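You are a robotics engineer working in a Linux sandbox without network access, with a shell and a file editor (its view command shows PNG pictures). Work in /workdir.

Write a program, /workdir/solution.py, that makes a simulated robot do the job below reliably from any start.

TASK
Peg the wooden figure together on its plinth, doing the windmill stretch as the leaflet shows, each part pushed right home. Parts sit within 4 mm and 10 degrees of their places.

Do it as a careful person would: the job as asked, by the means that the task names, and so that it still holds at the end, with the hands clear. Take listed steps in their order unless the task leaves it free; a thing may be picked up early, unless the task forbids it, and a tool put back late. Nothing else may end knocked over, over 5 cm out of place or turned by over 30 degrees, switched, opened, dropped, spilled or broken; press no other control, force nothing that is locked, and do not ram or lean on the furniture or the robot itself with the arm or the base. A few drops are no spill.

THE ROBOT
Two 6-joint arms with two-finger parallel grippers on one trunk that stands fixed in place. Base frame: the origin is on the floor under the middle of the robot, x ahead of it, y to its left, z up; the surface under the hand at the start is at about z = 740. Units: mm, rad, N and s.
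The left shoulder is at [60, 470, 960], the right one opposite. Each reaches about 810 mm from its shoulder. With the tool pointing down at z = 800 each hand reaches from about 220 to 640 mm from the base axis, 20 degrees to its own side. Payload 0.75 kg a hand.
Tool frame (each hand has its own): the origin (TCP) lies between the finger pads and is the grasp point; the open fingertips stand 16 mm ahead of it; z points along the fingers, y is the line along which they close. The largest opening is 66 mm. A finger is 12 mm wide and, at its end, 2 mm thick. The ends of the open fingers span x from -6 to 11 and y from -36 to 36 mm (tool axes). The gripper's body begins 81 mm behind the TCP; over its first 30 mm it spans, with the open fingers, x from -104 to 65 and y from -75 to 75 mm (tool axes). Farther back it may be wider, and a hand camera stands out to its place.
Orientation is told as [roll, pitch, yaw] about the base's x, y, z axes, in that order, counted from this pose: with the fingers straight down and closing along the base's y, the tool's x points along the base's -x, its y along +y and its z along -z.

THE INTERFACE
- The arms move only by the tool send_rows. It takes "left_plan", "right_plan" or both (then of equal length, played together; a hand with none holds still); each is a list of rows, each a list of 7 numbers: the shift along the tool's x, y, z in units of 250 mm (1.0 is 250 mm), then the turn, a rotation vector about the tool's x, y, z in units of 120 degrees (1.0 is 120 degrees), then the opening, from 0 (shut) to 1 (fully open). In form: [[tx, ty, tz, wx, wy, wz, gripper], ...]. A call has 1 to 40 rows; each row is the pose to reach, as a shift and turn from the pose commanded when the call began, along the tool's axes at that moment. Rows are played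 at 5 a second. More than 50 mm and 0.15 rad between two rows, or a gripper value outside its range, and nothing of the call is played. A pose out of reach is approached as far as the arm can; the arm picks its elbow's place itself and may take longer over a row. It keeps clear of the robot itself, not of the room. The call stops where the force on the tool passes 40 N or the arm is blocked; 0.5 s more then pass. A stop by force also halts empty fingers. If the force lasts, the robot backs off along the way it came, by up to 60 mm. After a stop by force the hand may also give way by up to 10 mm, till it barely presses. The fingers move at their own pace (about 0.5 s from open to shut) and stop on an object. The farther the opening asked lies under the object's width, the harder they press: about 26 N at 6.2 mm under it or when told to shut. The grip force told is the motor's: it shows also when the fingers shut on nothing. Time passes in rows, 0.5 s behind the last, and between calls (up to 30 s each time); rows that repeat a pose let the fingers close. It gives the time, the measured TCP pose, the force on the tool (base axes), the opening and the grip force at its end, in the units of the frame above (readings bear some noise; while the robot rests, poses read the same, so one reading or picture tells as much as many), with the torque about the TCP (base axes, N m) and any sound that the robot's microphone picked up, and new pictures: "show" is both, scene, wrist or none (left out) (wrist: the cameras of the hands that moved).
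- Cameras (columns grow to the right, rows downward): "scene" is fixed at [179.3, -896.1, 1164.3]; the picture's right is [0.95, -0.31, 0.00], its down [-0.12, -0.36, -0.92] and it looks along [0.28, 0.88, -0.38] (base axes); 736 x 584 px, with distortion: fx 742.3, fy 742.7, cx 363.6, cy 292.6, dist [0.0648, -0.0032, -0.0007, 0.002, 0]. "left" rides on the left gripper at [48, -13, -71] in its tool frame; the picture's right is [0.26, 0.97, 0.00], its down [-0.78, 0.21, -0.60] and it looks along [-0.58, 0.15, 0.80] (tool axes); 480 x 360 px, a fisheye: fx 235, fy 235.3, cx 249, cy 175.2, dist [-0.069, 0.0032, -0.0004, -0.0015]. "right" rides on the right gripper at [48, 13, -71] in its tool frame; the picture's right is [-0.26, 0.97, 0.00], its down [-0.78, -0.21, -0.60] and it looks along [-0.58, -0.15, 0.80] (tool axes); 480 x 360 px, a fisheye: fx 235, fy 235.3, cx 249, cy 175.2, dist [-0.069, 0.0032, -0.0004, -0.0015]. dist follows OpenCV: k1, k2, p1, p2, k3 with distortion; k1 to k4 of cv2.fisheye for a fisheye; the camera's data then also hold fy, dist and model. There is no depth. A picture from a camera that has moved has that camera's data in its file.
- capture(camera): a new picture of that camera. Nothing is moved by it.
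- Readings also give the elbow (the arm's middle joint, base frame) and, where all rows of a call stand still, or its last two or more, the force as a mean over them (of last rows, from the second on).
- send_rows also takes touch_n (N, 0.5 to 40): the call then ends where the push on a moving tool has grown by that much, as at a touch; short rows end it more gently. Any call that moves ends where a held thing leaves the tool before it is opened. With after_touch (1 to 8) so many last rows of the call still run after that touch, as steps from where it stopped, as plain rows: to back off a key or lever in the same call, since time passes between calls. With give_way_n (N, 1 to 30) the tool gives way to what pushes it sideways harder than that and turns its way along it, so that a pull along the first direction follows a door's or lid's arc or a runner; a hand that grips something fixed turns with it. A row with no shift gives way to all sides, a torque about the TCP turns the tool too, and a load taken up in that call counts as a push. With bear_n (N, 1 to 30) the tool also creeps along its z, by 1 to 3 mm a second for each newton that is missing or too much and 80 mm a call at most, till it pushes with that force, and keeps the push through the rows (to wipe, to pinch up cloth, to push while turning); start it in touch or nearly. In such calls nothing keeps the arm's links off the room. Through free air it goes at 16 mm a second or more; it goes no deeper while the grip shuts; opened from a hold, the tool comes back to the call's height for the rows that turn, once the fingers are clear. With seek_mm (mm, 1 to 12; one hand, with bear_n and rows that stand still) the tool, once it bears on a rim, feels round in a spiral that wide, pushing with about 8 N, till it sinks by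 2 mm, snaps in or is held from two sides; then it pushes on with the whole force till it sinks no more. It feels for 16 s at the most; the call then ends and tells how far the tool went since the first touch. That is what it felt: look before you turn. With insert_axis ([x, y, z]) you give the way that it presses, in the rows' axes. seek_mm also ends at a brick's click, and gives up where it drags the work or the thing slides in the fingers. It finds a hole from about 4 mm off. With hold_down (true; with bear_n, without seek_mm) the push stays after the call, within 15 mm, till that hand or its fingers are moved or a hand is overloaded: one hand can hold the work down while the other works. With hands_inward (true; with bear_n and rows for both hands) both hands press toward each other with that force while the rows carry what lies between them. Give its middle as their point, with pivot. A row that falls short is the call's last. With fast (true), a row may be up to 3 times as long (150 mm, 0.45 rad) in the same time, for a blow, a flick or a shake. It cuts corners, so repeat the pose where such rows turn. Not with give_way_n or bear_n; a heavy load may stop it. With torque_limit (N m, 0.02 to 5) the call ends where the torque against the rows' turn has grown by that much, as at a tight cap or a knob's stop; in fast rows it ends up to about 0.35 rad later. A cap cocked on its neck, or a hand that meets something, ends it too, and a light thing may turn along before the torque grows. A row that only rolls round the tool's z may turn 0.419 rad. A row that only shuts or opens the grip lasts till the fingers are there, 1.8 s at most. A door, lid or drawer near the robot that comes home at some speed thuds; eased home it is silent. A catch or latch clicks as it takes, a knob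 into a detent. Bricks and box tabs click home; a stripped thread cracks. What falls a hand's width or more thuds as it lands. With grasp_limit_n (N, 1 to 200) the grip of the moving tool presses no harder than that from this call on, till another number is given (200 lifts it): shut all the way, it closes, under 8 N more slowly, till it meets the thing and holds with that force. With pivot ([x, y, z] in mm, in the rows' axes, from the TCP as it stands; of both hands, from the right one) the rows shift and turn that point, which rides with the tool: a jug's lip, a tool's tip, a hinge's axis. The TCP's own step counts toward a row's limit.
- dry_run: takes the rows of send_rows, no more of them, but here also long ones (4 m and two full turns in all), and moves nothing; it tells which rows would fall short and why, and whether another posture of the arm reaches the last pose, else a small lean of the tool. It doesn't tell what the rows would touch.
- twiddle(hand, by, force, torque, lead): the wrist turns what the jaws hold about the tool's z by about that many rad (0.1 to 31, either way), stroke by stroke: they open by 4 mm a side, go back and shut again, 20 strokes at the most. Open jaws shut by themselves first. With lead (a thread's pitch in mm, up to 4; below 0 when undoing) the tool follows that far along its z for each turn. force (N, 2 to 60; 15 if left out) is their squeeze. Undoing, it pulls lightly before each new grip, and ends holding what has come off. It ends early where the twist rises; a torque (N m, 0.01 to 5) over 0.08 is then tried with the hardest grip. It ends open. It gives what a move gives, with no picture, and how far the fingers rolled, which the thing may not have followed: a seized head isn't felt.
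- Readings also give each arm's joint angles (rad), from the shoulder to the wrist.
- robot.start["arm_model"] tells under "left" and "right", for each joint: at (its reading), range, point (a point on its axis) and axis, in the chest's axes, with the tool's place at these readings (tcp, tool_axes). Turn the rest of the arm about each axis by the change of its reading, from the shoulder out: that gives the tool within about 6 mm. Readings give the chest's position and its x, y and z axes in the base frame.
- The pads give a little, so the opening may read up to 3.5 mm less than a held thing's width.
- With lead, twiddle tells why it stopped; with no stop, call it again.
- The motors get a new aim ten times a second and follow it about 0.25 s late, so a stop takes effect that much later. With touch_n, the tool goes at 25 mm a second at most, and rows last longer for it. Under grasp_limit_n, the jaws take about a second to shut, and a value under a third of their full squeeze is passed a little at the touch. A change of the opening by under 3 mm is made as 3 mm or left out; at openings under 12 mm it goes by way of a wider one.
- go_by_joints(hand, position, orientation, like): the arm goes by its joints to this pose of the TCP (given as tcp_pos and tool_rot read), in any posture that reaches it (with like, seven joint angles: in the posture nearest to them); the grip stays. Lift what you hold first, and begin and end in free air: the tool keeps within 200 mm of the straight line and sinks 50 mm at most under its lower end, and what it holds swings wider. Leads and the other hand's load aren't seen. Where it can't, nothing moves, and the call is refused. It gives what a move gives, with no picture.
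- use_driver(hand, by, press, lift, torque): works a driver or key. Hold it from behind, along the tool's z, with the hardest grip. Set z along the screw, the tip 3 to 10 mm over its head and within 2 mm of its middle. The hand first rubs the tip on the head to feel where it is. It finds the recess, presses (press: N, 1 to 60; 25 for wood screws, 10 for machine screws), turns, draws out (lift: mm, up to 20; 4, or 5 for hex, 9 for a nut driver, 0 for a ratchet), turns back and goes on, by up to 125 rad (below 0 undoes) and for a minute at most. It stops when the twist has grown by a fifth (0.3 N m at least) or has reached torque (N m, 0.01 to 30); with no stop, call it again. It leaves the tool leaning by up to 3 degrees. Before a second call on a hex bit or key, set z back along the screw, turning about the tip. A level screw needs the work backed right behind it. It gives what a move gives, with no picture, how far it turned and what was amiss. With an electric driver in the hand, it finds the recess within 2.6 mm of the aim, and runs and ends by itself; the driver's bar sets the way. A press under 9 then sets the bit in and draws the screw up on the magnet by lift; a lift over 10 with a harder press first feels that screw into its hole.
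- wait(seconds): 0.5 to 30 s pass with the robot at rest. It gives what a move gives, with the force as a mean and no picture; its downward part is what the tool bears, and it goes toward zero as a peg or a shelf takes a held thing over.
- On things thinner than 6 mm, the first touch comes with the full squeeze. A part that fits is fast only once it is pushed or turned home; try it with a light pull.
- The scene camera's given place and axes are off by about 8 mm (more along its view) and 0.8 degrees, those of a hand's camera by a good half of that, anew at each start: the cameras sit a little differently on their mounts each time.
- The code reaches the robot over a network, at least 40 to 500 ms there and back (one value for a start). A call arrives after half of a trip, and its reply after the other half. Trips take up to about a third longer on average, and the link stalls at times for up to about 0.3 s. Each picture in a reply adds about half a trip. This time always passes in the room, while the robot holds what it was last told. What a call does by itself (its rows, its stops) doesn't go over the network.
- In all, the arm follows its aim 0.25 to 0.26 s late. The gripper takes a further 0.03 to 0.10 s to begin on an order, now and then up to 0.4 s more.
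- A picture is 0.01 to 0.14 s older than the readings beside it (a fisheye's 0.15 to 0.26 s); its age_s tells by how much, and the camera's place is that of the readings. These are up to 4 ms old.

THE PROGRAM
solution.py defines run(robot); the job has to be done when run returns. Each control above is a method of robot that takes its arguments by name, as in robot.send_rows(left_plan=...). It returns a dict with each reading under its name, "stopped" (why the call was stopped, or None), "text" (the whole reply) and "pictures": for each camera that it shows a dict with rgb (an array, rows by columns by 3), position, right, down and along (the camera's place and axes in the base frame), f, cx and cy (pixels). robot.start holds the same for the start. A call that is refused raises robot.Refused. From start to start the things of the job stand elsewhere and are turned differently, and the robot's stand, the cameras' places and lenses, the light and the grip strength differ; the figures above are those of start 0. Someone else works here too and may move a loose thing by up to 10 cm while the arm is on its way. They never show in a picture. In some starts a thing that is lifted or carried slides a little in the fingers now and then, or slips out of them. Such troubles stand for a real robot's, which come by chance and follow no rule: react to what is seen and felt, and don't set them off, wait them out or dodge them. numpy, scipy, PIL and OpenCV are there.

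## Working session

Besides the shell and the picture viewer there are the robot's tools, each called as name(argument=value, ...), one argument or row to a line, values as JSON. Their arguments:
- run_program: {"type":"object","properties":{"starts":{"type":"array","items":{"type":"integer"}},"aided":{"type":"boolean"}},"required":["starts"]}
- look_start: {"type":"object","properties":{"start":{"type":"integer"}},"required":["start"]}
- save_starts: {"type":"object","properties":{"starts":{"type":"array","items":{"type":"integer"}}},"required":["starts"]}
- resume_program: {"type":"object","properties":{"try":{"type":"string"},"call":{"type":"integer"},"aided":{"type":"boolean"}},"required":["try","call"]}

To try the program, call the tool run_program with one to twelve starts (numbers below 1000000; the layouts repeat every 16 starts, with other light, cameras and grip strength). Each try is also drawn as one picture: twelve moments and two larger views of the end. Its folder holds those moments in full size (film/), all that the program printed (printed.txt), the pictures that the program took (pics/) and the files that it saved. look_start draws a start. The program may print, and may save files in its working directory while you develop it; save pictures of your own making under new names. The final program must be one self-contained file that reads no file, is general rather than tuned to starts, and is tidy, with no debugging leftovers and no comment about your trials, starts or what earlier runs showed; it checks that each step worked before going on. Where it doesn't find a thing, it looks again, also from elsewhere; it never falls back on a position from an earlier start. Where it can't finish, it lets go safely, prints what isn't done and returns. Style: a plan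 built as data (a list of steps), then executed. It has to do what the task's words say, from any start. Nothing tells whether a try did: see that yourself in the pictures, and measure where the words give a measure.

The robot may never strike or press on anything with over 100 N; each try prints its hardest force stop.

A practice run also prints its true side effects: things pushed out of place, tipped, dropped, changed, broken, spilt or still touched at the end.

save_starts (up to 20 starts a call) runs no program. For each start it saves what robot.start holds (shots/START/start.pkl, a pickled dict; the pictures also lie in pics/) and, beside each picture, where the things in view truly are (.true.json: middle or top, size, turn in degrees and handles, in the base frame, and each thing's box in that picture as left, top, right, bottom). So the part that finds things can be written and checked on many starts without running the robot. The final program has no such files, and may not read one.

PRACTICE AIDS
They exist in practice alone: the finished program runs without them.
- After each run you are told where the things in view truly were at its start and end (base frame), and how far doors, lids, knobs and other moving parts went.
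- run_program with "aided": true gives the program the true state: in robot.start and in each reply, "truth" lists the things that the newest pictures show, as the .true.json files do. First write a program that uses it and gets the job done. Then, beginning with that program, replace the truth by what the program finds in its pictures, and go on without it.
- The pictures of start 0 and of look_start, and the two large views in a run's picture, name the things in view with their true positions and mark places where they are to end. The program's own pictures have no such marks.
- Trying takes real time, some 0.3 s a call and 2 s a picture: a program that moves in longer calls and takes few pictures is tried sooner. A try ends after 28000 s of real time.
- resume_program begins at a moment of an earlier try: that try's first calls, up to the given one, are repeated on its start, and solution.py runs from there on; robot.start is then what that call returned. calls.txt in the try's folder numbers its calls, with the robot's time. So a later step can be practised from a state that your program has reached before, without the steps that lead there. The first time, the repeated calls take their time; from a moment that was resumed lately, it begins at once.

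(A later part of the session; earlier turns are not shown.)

```bash
cd /workdir; tail -30 runs/014_start16/notes.txt; wc -l dev/*.py; cat dev/harness.py
```

```text
[16]    look    
[18]    look    
[18] Traceback (most recent call last):
  File "/workdir/dev/harness.py", line 92, in run_logged
    try: B.run(tap)
         ~~~~~^^^^^
  File "/workdir/dev/built.py", line 1781, in run
    survey(world)
    ~~~~~~^^^^^^^
  File "/workdir/dev/built.py", line 1484, in survey
    take_stock(world, views)
    ~~~~~~~~~~^^^^^^^^^^^^^^
  File "/workdir/dev/built.py", line 1447, in take_stock
    sure, pose, deviations = find_part(world, views, kind, standing(world))
                             ~~~~~~~~~^^^^^^^^^^^^^^^^^^^^^^^^^^^^^^^^^^^^^
  File "/workdir/dev/harness.py", line 51, in new
    r=old(*a,**k)
  File "/workdir/dev/built.py", line 1349, in find_part
    pose, edges = trace_alone(views, kind, guess, doubt(3, 0.1), known)
                  ~~~~~~~~~~~^^^^^^^^^^^^^^^^^^^^^^^^^^^^^^^^^^^^^^^^^^
  File "/workdir/dev/built.py", line 1331, in trace_alone
    traces = belief.absorb(views, [part], [*known, part], 8)
  File "/workdir/dev/harness.py", line 52, in new
    if after: after(r,*a,**k)
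              ~~~~~^^^^^^^^^^
  File "/workdir/dev/harness.py", line 67, in absorbed
    if tap.world: tap.views.append(dict(call=len(tap.log)-1,camera=[n for n,c in tap.world.cameras.items() if c is v.camera][0],picture={k:(x if k!='rgb' else cv2.imencode('.png',v.rgb)[1].tobytes()) for k,x in v.picture.items()},pose=v.pose,clear=np.packbits(v.clear),green=v.green,things=[(t.kind,t.pose) for t in tap.world.things]))
                                                                   ~~~~~~~~~~~~~~~~~~~~~~~~~~~~~~~~~~~~~~~~~~~~~~~~~~~~~~~~~^^^
IndexError: list index out of range

   172 dev/arm.py
   103 dev/belief.py
  1784 dev/built.py
   216 dev/cam.py
    70 dev/exp1.py
   299 dev/find.py
   232 dev/geom.py
   156 dev/handle.py
    94 dev/harness.py
   146 dev/holds.py
   144 dev/job.py
    88 dev/kit.py
    78 dev/lib.py
   125 dev/room.py
    39 dev/tap.py
   103 dev/world.py
  3849 total
"""Development only: runs the built program with logging."""
import pickle, time, os, traceback, numpy as np, cv2
import built as B
from built import *
KIND={'toy shoe':'shoe','figure shin':'shin','figure thigh':'thigh','hip block':'hip block','pegged arm':'pegged arm','figure trunk':'trunk','wristband arm':'wristband arm','figure head':'head','weighted plinth':'plinth'}
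np.set_printoptions(precision=1,suppress=True,linewidth=200)
class Tap:
    def __init__(s,robot):
        s._r=robot; s.start=robot.start; s.Refused=robot.Refused; s.log=[('start',{},robot.start)]; s.last=robot.start; s.f=open('notes.txt','w'); s.goal=None; s.truth=robot.start.get('truth',[]); s.time=0; s.views=[]; s.world=None
    def __getattr__(s,name):
        def call(**k):
            r=getattr(s._r,name)(**k); s.log.append((name,k,r)); s.last=r; s.time=r.get('time',s.time)
            if r.get('truth'): s.truth=r['truth']
            if r.get('stopped'): s.say('   STOP',r['stopped'])
            if name=='send_rows':
                x=[l for l in r['text'].split('\n') if l and not l.startswith(('left','right','chest','time'))]
                if x: s.say('   TEXT',x)
            return r
        return call
    def say(s,*a): print('[%d]'%(len(s.log)-1),*a,file=s.f,flush=True)
    def save(s):
        for _,_,r in s.log:
            for p in r.get('pictures',{}).values():
                p['rgb']=None
        pickle.dump(s.views,open('views.pkl','wb'))
        pickle.dump(s.log,open('log.pkl','wb'))
def truth_pose(t):
    k=KIND[t['name']]; R=rot_z(np.radians(t['yaw']+90))
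    p=np.array(t['centre'])-R@(SHAPES[k].centre if k!='trunk' else [38,0,0]); p[2]=t['foot_top_z'][0]
    return frame(p,R)
def overlay(view,traces,s=2):
    im=cv2.resize(view.rgb,None,fx=s,fy=s,interpolation=cv2.INTER_CUBIC)
    edge=cv2.resize(view.clear,None,fx=s,fy=s,interpolation=cv2.INTER_NEAREST); im[cv2.morphologyEx(edge,cv2.MORPH_GRADIENT,np.ones((2,2)))>0]=(0,160,160)
    for t in traces:
        if t.view is not view or not len(t.points): continue
        ok=(np.abs(t.misses())<1.3)&(t.worth>.2)
        for u,g in zip(np.rint((view.project(carry(t.thing.pose,t.points))+.5)*s-.5).astype(int),ok):
            cv2.rectangle(im,(int(u[0]),int(u[1])),(int(u[0])+1,int(u[1])+1),(0,255,0) if g else (255,0,255),-1)
    return im
def rel(pose,seat):
    T=inverse(seat)@pose
    return np.r_[T[:3,3],np.degrees([T[0,2],T[1,2],np.arctan2(T[1,0],T[0,0])])]
def true_of(tap,part):
    c=[t for t in tap.truth if KIND.get(t['name'])==part.kind]
    if not c: return ''
    t=min(c,key=lambda t:np.linalg.norm(t['centre']-part.middle)); return 'true %s yaw%d tilt%d foot%d'%(np.array(t['centre']).astype(int),t['yaw']+90,t['tilt'],t['foot_top_z'][0])
def wrap(owner,name,before=None,after=None):
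    old=getattr(owner,name)
    def new(*a,**k):
        if before: before(*a,**k)
        r=old(*a,**k)
        if after: after(r,*a,**k)
        return r
    setattr(owner,name,new)
def instrument(tap):
    os.makedirs('ov',exist_ok=True); S=dict(part=None,goal=None,press=False)
    def state(): 
        p=S['part']
        if p is None: return ''
        s='%s mid%s'%(p.kind,p.middle)
        if S['goal']: s+=' rel%s'%rel(p.pose,S['goal']())
        elif not isinstance(p.carrier,Arm): s+=' tilt%.1f'%np.degrees(np.arccos(min(1,p.pose[2,2])))
        if isinstance(p.carrier,Arm): s+=' grip%s'%(gap(p.place,S['grip'])*[1,1,1,57,57,57])
        return s
    def absorbed(tr,self,views,*a,**k):
        for i,v in enumerate(views):
            if tap.world: tap.views.append(dict(call=len(tap.log)-1,camera=[n for n,c in tap.world.cameras.items() if c is v.camera][0],picture={k:(x if k!='rgb' else cv2.imencode('.png',v.rgb)[1].tobytes()) for k,x in v.picture.items()},pose=v.pose,clear=np.packbits(v.clear),green=v.green,things=[(t.kind,t.pose) for t in tap.world.things]))
            cv2.imwrite('ov/%03d_%d.jpg'%(len(tap.log)-1,i),overlay(v,tr,2 if v.fisheye else 1)[...,::-1],[cv2.IMWRITE_JPEG_QUALITY,85])
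        m=' '.join('%d/%d'%(t.matches(),len(t.points)) for t in tr if t.thing is S['part'])
        bad=' '.join('%s:%d/%d'%(t.thing.kind[:6],t.matches(),len(t.points)) for t in tr if t.thing is not S['part'] and len(t.points)>30 and t.matches()<.3*len(t.points))
        tap.say('   look',m,state(),true_of(tap,S['part']) if S['part'] else '','BAD '+bad if bad else '')
    wrap(Belief,'absorb',after=absorbed)
    wrap(View,'__init__',after=lambda r,v,p,*a:setattr(v,'picture',p))
    wrap(World,'__init__',after=lambda r,w,*a:setattr(tap,'world',w))
    def taking(w,leg,*a):
        part=leg.part
        S.update(part=part,goal=None,grip=inverse(leg.spin@leg.hold.tool))
        tap.say('== take',part.kind,leg.arm.hand,'tilt',leg.hold.tilt,'flip'*leg.hold.flip,'at',leg.hold.at,'t=%d'%tap.time,'->','seat' if leg.rest is None else leg.rest[:3,3])
    wrap(B,'take',taking,lambda r,w,leg,*a:tap.say('   holds',leg.arm.opening,'grip',[x[2][leg.arm.hand+'_grip_force'] for x in tap.log[-3:] if x[0]=='send_rows']))
    wrap(B,'bring_over',lambda w,arm,goal,*a:(S.update(goal=goal),tap.say(' - bring')))
    wrap(B,'press',lambda w,arm,*a,**k:S.update(press=True,free=arm.force),lambda *a,**k:S.update(press=False))
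    wrap(B,'let_go',lambda *a:tap.say(' - let go'),lambda r,w,*a:tap.say('   plinth',rel(w.plinth.pose,w.board.pose),true_of(tap,w.plinth)))
    wrap(World,'play',after=lambda r,w,arm,*a:S['press'] and tap.say('   press',arm.force-S['free'],'open',arm.opening,state()))
    wrap(B,'find_part',after=lambda r,w,views,kind,*a:tap.say('   find',kind,'%.2f'%r[0],len(views),'views',carry(r[1],SHAPES[kind].centre),'tilt %.0f'%np.degrees(np.arccos(min(1,r[1][2,2]))),true_of(tap,Thing(None,kind,r[1]))))
    wrap(B,'refit',lambda *a:tap.say('   REFIT'))
    wrap(Trouble,'__init__',lambda e,m:tap.say('TROUBLE',m))
    wrap(Job,'check_stock',lambda *a:S.update(part=None,goal=None))
    wrap(B,'plan_carry',lambda *a:S.update(t=time.process_time()),lambda r,w,part,*a:(r[0]>25 or time.process_time()-S['t']>5) and tap.say('   plan',part.kind,'%.0f'%r[0],len(r[1]),'legs','%.0fs'%(time.process_time()-S['t'])))
    return S
def run_logged(robot):
    tap=Tap(robot); instrument(tap)
    try: B.run(tap)
    except Exception: tap.say(traceback.format_exc()); print('FAILED')
    finally: tap.save()
```

```bash
cd /workdir; cat dev/geom.py dev/cam.py
```

```text
import copy

import cv2
import numpy as np
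from scipy import ndimage
from scipy.sparse.csgraph import dijkstra
from scipy.spatial.distance import cdist
from scipy.spatial.transform import Rotation


# ---------------------------------------------------------------- frames

def unit(v):
    v = np.asarray(v, float)
    return v / np.maximum(np.linalg.norm(v, axis=-1, keepdims=True), 1e-12)


def turn(vector):
    return cv2.Rodrigues(np.asarray(vector, float))[0]


def turn_of(R):
    return Rotation.from_matrix(R[:3, :3]).as_rotvec()


def spun(angle, i, j):
    """The rotations by these angles that take axis i toward axis j."""
    R = np.zeros(np.shape(angle) + (3, 3))
    R[..., 3 - i - j, 3 - i - j] = 1
    R[..., i, i] = R[..., j, j] = np.cos(angle)
    R[..., j, i], R[..., i, j] = np.sin(angle), -np.sin(angle)
    return R


def rot_x(angle):
    return spun(angle, 1, 2)


def rot_y(angle):
    return spun(angle, 2, 0)


def rot_z(angle):
    return spun(angle, 0, 1)


def frame(p=(0, 0, 0), R=np.eye(3)):
    T = np.zeros(np.broadcast_shapes(np.shape(p)[:-1], np.shape(R)[:-2]) + (4, 4))
    T[..., :3, :3], T[..., :3, 3], T[..., 3, 3] = R, p, 1
    return T


def inverse(T):
    return np.linalg.inv(T)


def carry(T, points):
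    """The points, given in frame T, in outer axes; a stack of frames gives a stack of sets of points."""
    moved = np.asarray(points, float) @ np.swapaxes(T[..., :3, :3], -1, -2)
    return moved + (T[..., None, :3, 3] if moved.ndim > T.ndim - 1 else T[..., :3, 3])


def shifted(T, shift):
    return frame(T[..., :3, 3] + shift, T[..., :3, :3])


def nudged(T, step):
    """T shifted by step[:3] and turned about its own origin by step[3:], in outer axes."""
    return frame(T[..., :3, 3] + step[:3], turn(step[3:]) @ T[..., :3, :3])


def gap(T, S):
    """The step that nudges S into T."""
    return np.r_[T[:3, 3] - S[:3, 3], turn_of(T[:3, :3] @ S[:3, :3].T)]


def lever(arm):
    """Turns the nudge of a frame into the nudge of another that rides on it this far away."""
    A = np.eye(6)
    A[:3, 3:] = np.cross(np.eye(3), arm).T
    return A


# ---------------------------------------------------------------- shapes

GREEN, WHITE, WOOD, BLACK, BLUE, NAVY, BROWN, HAIR = range(8)


def oval(a, b, power=2.0, at=(0, 0), count=32):
    t = np.arange(count) * 2 * np.pi / count
    c, s = np.cos(t), np.sin(t)
    r = (np.abs(c) ** power + np.abs(s) ** power) ** (-1 / power)
    return np.c_[at[0] + a * r * c, at[1] + b * r * s]


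def oblong(a, b, at=(0, 0)):
    return np.array([[a, b], [-a, b], [-a, -b], [a, -b]], float) + at


class Loft:
    """A solid through flat outlines stacked along the z of its own frame."""

    def __init__(self, levels, outlines, colours, place=np.eye(4)):
        self.levels, self.outlines = np.array(levels, float), np.array(outlines, float)
        self.colours = np.broadcast_to(colours, len(levels) - 1)
        self.place = place


def lathe(profile, colours, place=np.eye(4), count=32):
    return Loft([z for z, _ in profile], [oval(r, r, count=count) for _, r in profile], colours, place)


def block(a, b, low, high, colour, at=(0, 0)):
    return Loft([low, high], [oblong(a, b, at)] * 2, colour)


def spread(a, b, spacing, counts=None):
    """Points along the segments a-b, and the segment that each belongs to."""
    n = np.maximum(1, np.round(np.linalg.norm(b - a, axis=1) / spacing)).astype(int) if counts is None else counts
    index = np.repeat(np.arange(len(a)), n)
    t = (np.arange(len(index)) - np.repeat(np.cumsum(n) - n, n) + 0.5) / n[index]
    return a[index] + (b - a)[index] * t[:, None], index, n


class Shape:
    """A union of lofts, as edge samples (for outlines), skin samples and a distance grid."""

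    def __init__(self, lofts, spacing=2.0, cell=1.0, like=None):
        self.lofts, self.spacing, self.cell = lofts, spacing, cell
        a, b, normals, colours = (np.concatenate(x) for x in zip(*map(self._edges, lofts)))
        self.points, index, self.counts = spread(a, b, spacing, like and like.counts)
        self.normals, self.colours, self.tangents = normals[index], colours[index], unit(b - a)[index]
        self.low, self.high = a.min(0), a.max(0)
        self.centre = (self.low + self.high) / 2
        self.radius = np.linalg.norm(a - self.centre, axis=1).max()
        self._grid = None

    @staticmethod
    def _edges(loft):
        m, k = loft.outlines.shape[:2]
        ring = np.dstack([loft.outlines, np.repeat(loft.levels[:, None], k, 1)])
        after = np.roll(ring, -1, 1)
        side = unit(np.cross(after[1:] - ring[:-1], ring[1:] - after[:-1]))
        cap = np.tile([0, 0, 1.0], (1, k, 1))
        faces = np.concatenate([-cap, side, cap])
        paint = np.repeat(np.r_[loft.colours[0], loft.colours, loft.colours[-1]][:, None], k, 1)
        a = np.concatenate([ring, ring[:-1]]).reshape(-1, 3)
        b = np.concatenate([after, ring[1:]]).reshape(-1, 3)
        normals = np.stack([np.concatenate([faces[:-1], np.roll(side, 1, 1)]),
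                            np.concatenate([faces[1:], side])], 2).reshape(-1, 2, 3)
        colours = np.stack([np.concatenate([paint[:-1], paint[1:-1]]),
                            np.concatenate([paint[1:], paint[1:-1]])], 2).reshape(-1, 2)
        return carry(loft.place, a), carry(loft.place, b), normals @ loft.place[:3, :3].T, colours

    def _build_grid(self):
        self.corner = self.low - 12 * self.cell
        size = np.ceil((self.high - self.low) / self.cell).astype(int) + 25
        solid = np.zeros(size, bool)
        cells = np.indices(size, np.float32).reshape(3, -1).T * self.cell + self.corner
        for loft in self.lofts:
            p = carry(inverse(loft.place), cells)
            flat = loft.outlines.reshape(-1, 2)
            near = np.flatnonzero((p[:, 2] >= loft.levels[0]) & (p[:, 2] <= loft.levels[-1])
                                  & (p[:, :2] >= flat.min(0)).all(1) & (p[:, :2] <= flat.max(0)).all(1))
            p, inside = p[near], np.ones(len(near), bool)
            corners = loft.outlines.transpose(1, 2, 0)
            x0, y0 = (np.interp(p[:, 2], loft.levels, c) for c in corners[-1])
            for corner in corners:
                x1, y1 = (np.interp(p[:, 2], loft.levels, c) for c in corner)
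                inside &= (x1 - x0) * (p[:, 1] - y0) >= (y1 - y0) * (p[:, 0] - x0)
                x0, y0 = x1, y1
            solid.flat[near[inside]] = True
        out, within = ndimage.distance_transform_edt(~solid), ndimage.distance_transform_edt(solid)
        self._grid = (np.where(solid, 0.5 - within, out - 0.5) * self.cell).astype(np.float32)

    def distance(self, points):
        """Signed distance of points (own frame) from the surface; rough when far outside."""
        if self._grid is None:
            self._build_grid()
        at = (points - self.corner) / self.cell
        held = np.clip(at, 0, np.array(self._grid.shape) - 1)
        i = np.rint(held).astype(int)
        return self._grid[i[..., 0], i[..., 1], i[..., 2]] + np.linalg.norm(at - held, axis=-1) * self.cell * 0.7

    def specks(self, count):
        """About this many points spread over the visible surface, with their normals and colours."""
        normals = unit(self.normals.sum(1))
        bare = np.flatnonzero((self.distance(self.points + 2.5 * normals) > 0.5) & (self.colours[:, 0] == self.colours[:, 1]))
        chosen, far = [], np.full(len(bare), np.inf)
        for _ in range(count):
            chosen.append(bare[np.argmax(far)])
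            far = np.minimum(far, np.linalg.norm(self.points[bare] - self.points[chosen[-1]], axis=1))
        return self.points[chosen], normals[chosen], self.colours[chosen, 0]

    def hides(self, points, eye, depth=0.4):
        """Which points (own frame) this shape hides from the eye."""
        ray = eye - points
        length = np.linalg.norm(ray, axis=1)
        ray = ray / length[:, None]
        with np.errstate(divide='ignore', invalid='ignore'):
            t0, t1 = (self.low - points) / ray, (self.high - points) / ray
        enter = np.maximum(np.nanmax(np.minimum(t0, t1), 1), 1.5 * self.cell)
        leave = np.minimum(np.nanmin(np.maximum(t0, t1), 1), length)
        hidden = np.zeros(len(points), bool)
        live = np.flatnonzero(enter < leave)
        t = enter[live]
        while len(live):
            d = self.distance(points[live] + ray[live] * t[:, None])
            hit = d < -depth * self.cell
            hidden[live[hit]] = True
            t = t + np.maximum(d, 1.5 * self.cell)
            go_on = ~hit & (t < leave[live])
            live, t = live[go_on], t[go_on]
        return hidden

    def outline(self, eye):
        """Edge samples that show as an outline or a change of colour from the eye (own frame).

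        Gives their indices, the way across each edge, and the colours behind and beyond it (-1: anything).
        """
        ray = unit(eye - self.points)
        facing = np.einsum('nij,nj->ni', self.normals, ray)
        rim = facing[:, 0] * facing[:, 1] < 0
        seam = (facing > 0.12).all(1) & (self.colours[:, 0] != self.colours[:, 1])
        i = np.flatnonzero(rim | seam)
        facing, normals, rim = facing[i], self.normals[i], rim[i]
        across = unit(np.cross(self.tangents[i], ray[i]))
        outward = np.einsum('nij,ni->nj', normals, np.abs(facing[:, ::-1]))
        onward = np.cross(normals[:, 1], self.tangents[i])
        across *= np.sign(np.einsum('ni,ni->n', across, np.where(rim[:, None], outward, onward)))[:, None]
        behind = np.where(rim & (facing[:, 1] > 0), self.colours[i, 1], self.colours[i, 0])
        return i, across, behind, np.where(rim, -1, self.colours[i, 1])
from geom import *

# ---------------------------------------------------------------- pictures

# Log brightness, red against blue and greenness of each material, counted from the kit board's green.
TINT_AXES = np.array([[1 / 3, 1 / 3, 1 / 3], [1, 0, -1], [-0.5, 1, -0.5]], np.float32)
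TINTS = {
    GREEN: ((-0.05, 0.00, 0.000), (0.30, 0.06, 0.030)),
    WHITE: ((0.45, 0.08, -0.110), (0.25, 0.06, 0.028)),
    WOOD: ((0.05, 0.60, -0.030), (0.35, 0.17, 0.035)),
    BLACK: ((-0.90, 0.03, -0.110), (0.38, 0.07, 0.028)),
    BLUE: ((-0.05, -0.72, -0.080), (0.35, 0.19, 0.035)),
    NAVY: ((-0.60, -0.44, -0.200), (0.38, 0.15, 0.035)),
    BROWN: ((-0.50, 0.52, -0.110), (0.35, 0.15, 0.040)),
    HAIR: ((-0.68, 0.30, -0.150), (0.33, 0.09, 0.030)),
}
# What each material may pass for in shadow or in bright light.
AKIN = np.eye(len(TINTS), dtype=np.float32)
for pair, share in {(WOOD, BROWN): 0.9, (WOOD, HAIR): 0.4, (BROWN, WOOD): 0.8, (BROWN, HAIR): 0.8, (HAIR, BROWN): 0.7,
                    (HAIR, BLACK): 0.4, (BLACK, HAIR): 0.5, (NAVY, BLUE): 0.8, (NAVY, BLACK): 0.2, (BLUE, NAVY): 0.8}.items():
    AKIN[pair] = share


def sample(image, pixels):
    pixels = pixels.astype(np.float32)
    return cv2.remap(image, pixels[..., 0], pixels[..., 1], cv2.INTER_LINEAR, borderMode=cv2.BORDER_REPLICATE)


def told_pose(picture):
    u, _, vt = np.linalg.svd(np.column_stack([picture[k] for k in ('right', 'down', 'along')]))
    return frame(picture['position'], u @ vt)


class View:
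    """A picture with its lens and the camera's frame (x right, y down, z along)."""

    def __init__(self, picture, camera, green=None):
        self.camera, self.pose = camera, camera.pose
        self.rgb = np.asarray(picture['rgb'])
        self.fisheye = picture.get('model') == 'fisheye'
        self.focal = np.array([picture['f'], picture.get('fy', picture['f'])], float)
        self.middle = np.array([picture['cx'], picture['cy']], float)
        self.dist = np.r_[picture.get('dist', []), np.zeros(5)]
        height, width = self.rgb.shape[:2]
        self.clear = np.zeros((height, width), np.uint8)
        self.clear[3:-3, 3:-3] = 1
        if self.fisheye:
            y, x = np.ogrid[:height, :width]
            self.clear[np.hypot(x - self.middle[0], y - self.middle[1]) > 0.96 * self.focal[0]] = 0
        self.smooth = cv2.GaussianBlur(self.rgb.astype(np.float32), (0, 0), 0.7)
        self._classify(green)

    def _classify(self, green):
        tint = np.log(self.smooth + 10) @ TINT_AXES.T
        self.green = green
        if green is None:
            pool, self.green = tint[::2, ::2][self.clear[::2, ::2] > 0], np.array([4.5, 0.08, 0.125])
            for width in (0.3, 0.15, 0.1):
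                near = (np.abs(pool - self.green) < (0.8, width, 0.05)).all(1)
                if near.sum() > 400:
                    self.green = np.median(pool[near], 0)
        tint -= self.green.astype(np.float32)
        odds = np.empty((len(TINTS), *tint.shape[:2]), np.float32)
        for colour, (mean, deviation) in TINTS.items():
            far = np.square((tint - np.float32(mean)) / np.float32(deviation)).sum(-1)
            odds[colour] = (1 + far / 6) ** -4.5 * (3e-4 / np.prod(deviation)) ** 0.5
        self.chance = odds / (odds.sum(0) + 3e-4)
        self.akin = np.tensordot(AKIN, self.chance, 1)

    def lens(self, p):
        x, y, z = p[..., 0], p[..., 1], p[..., 2]
        k = self.dist
        if self.fisheye:
            r = np.maximum(np.hypot(x, y), 1e-9)
            t = np.minimum(np.arctan2(r, z), 1.6)
            s = t * t
            scale = t * (1 + s * (k[0] + s * (k[1] + s * (k[2] + s * k[3])))) / r
            u, v = x * scale, y * scale
        else:
            z = np.maximum(z, 1e-3)
            x, y = np.clip(x / z, -1.5, 1.5), np.clip(y / z, -1.5, 1.5)
            s = x * x + y * y
            scale = 1 + s * (k[0] + s * (k[1] + s * k[4]))
            u = x * scale + 2 * k[2] * x * y + k[3] * (s + 2 * x * x)
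            v = y * scale + k[2] * (s + 2 * y * y) + 2 * k[3] * x * y
        return np.stack([u, v], -1) * self.focal + self.middle

    def project(self, points):
        return self.lens((points - self.pose[:3, 3]) @ self.pose[:3, :3])

    def rays(self, pixels):
        K = np.array([[self.focal[0], 0, self.middle[0]], [0, self.focal[1], self.middle[1]], [0, 0, 1]])
        pixels = np.asarray(pixels, float).reshape(-1, 1, 2)
        if self.fisheye:
            flat = cv2.fisheye.undistortPoints(pixels, K, self.dist[:4])
        else:
            flat = cv2.undistortPoints(pixels, K, self.dist[:5])
        return unit(np.c_[flat[:, 0], np.ones(len(flat))]) @ self.pose[:3, :3].T

    def cells(self, pixels):
        """Row and column of the pixels; those outside the picture fall on its masked border."""
        height, width = self.clear.shape
        return (np.clip(np.rint(pixels[..., 1]), 0, height - 1).astype(int),
                np.clip(np.rint(pixels[..., 0]), 0, width - 1).astype(int))

    def shows(self, pixels):
        return self.clear[self.cells(pixels)] > 0

    def covers(self, thing):
        """Whether the thing may lie within the picture's cone."""
        way = thing.middle - self.pose[:3, 3]
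        far = np.linalg.norm(way)
        if far < thing.shape.radius:
            return True
        return np.arccos(way @ self.pose[:3, 2] / far) - np.arcsin(thing.shape.radius / far) < 1.0

    def mask(self, points, margin):
        """Takes the hull of these points' images out of the picture."""
        hull = cv2.convexHull(np.rint(self.project(points)).astype(np.int32))
        cv2.fillConvexPoly(self.clear, hull, 0)
        cv2.polylines(self.clear, [hull], True, 0, 2 * margin + 1)

    def mask_balls(self, balls):
        for centre, radius in zip((balls[:, :3] - self.pose[:3, 3]) @ self.pose[:3, :3], balls[:, 3]):
            far = np.linalg.norm(centre)
            if centre[2] > 0.3 * far > 0.3 * radius:
                size = 1.15 * self.focal[0] * np.arcsin(radius / far) + 2
                cv2.circle(self.clear, tuple(np.rint(self.lens(centre)).astype(int).tolist()), int(size), 0, -1)

    def slope(self, points, normals):
        """How far the points' images move along their normals for each millimetre that they move."""
        moved = self.project(points[:, None] + np.r_[np.zeros((1, 3)), np.eye(3) * 0.01])
        return np.einsum('nij,nj->ni', moved[:, 1:] - moved[:, :1], normals) * 100

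    def find_edges(self, pixels, normals, behind, beyond, reach):
        """Looks along each normal for the change from one colour to the other; gives offsets and their worth."""
        steps = np.arange(-reach - 4, reach + 5)
        line = pixels[:, None] + normals[:, None] * steps[:, None]
        rows, columns = self.cells(line)
        clear = self.clear[rows, columns].astype(np.float32)
        change = 0
        for chance in (self.chance, self.akin):
            own = chance[behind[:, None], rows, columns]
            own = np.where((beyond >= 0)[:, None], (own - chance[beyond[:, None], rows, columns]) * 0.65, own)
            change = np.maximum(change, ndimage.correlate1d(own, [0.2, 0.4, 0.4, 0, -0.4, -0.4, -0.2], axis=1))
        change *= ndimage.minimum_filter1d(clear, 7, axis=1)
        best = 4 + np.argmax((change * np.exp(-0.7 * (steps / (reach + 1)) ** 2))[:, 4:-4], 1)
        worth = change[np.arange(len(best)), best]
        offset = steps[best].astype(float)
        fine = np.arange(-3, 3.1, 0.5)
        for _ in range(3):
            strip = sample(self.smooth, pixels[:, None] + normals[:, None] * (offset[:, None] + fine)[..., None])
            step = strip[:, 10] - strip[:, 2]
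            rise = np.maximum(np.einsum('nkc,nc->nk', strip[:, 2:] - strip[:, :-2], step), 0) ** 2
            rise *= np.exp(-0.5 * (fine[1:-1] / 1.8) ** 2)
            offset += np.clip(1.3 * (rise @ fine[1:-1]) / (rise.sum(1) + 1e-6), -1, 1)
        worth = np.clip((worth - 0.15) * 2, 0, 1) * np.clip((np.linalg.norm(step, axis=1) - 5) / 20, 0, 1)
        return offset, worth * (np.abs(offset - steps[best]) < 2.2)


def unhidden(view, points, blockers):
    """Which of the points the view has in plain sight."""
    eye = view.pose[:3, 3]
    seen = np.flatnonzero(view.shows(view.project(points)))
    for blocker in blockers:
        ray, middle = points[seen] - eye, blocker.middle - eye
        along = np.clip(ray @ middle / np.square(ray).sum(1), 0, 1)
        near = np.flatnonzero(np.square(ray * along[:, None] - middle).sum(1) < blocker.shape.radius ** 2)
        if len(near):
            seen = np.delete(seen, near[blocker.hides(points[seen[near]], eye)])
    return seen


class Trace:
    """Where a picture shows the edges of a thing, searched as far from their place as the covariance allows."""

    FLAWS = np.diag(np.square([0.15, 0.15, 0.15, 0.002, 0.002, 0.002]))

    def __init__(self, view, thing, blockers, covariance, reach):
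        self.view, self.thing = view, thing
        eye, pose = view.pose[:3, 3], thing.pose
        index, across, behind, beyond = thing.shape.outline(carry(inverse(pose), eye))
        points, across = carry(pose, thing.shape.points[index]), across @ pose[:3, :3].T
        pixels = view.project(points)
        keep = unhidden(view, points, blockers)
        keep = keep[np.unique(np.floor(pixels[keep] / 3) @ (1, 4096) + 0.1 * behind[keep], return_index=True)[1]]
        points, across, pixels = points[keep], across[keep], pixels[keep]
        along = view.project(points + 0.1 * np.cross(across, unit(eye - points))) - pixels
        normals = unit(along[:, ::-1] * (1, -1))
        self.normals = normals * np.sign(((view.project(points + 0.1 * across) - pixels) * normals).sum(1))[:, None]
        slope = view.slope(points, self.normals)
        self.slopes = np.c_[slope, np.cross(points - pose[:3, 3], slope)]
        self.points, self.found, self.worth, self.reach = thing.shape.points[index[keep]], pixels, np.zeros(0), 0
        if len(keep):
            scatter = np.sqrt(np.abs(((self.slopes @ covariance) * self.slopes).sum(1)))
            self.reach = int(np.clip(2.5 * np.percentile(scatter, 80), 3, reach))
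            offset, self.worth = view.find_edges(pixels, self.normals, behind[keep], beyond[keep], self.reach)
            self.found = pixels + self.normals * offset[:, None]

    def misses(self):
        return ((self.view.project(carry(self.thing.pose, self.points)) - self.found) * self.normals).sum(1)

    def matches(self):
        """How many of the edge points were found where they should be."""
        return int(((np.abs(self.misses()) < 1.3) & (self.worth > 0.2)).sum())

    def evidence(self, sharpness):
        """Weight matrix and gradient of the misses against a nudge of the thing, allowing for blur and model flaws."""
        miss = self.misses()
        weight = self.worth / (1 + (miss / max(0.9, sharpness * self.reach)) ** 2) ** 2 / (1 + self.reach ** 2 / 4)
        weighted = self.slopes * weight[:, None]
        swell, softness = weighted.sum(0), weight.sum() + 0.4 ** -2
        information = weighted.T @ self.slopes - np.outer(swell, swell) / softness
        gradient = weighted.T @ miss - swell * (weight @ miss) / softness
        damping = np.linalg.inv(np.eye(6) + information @ self.FLAWS)
        return damping @ information, damping @ gradient
```

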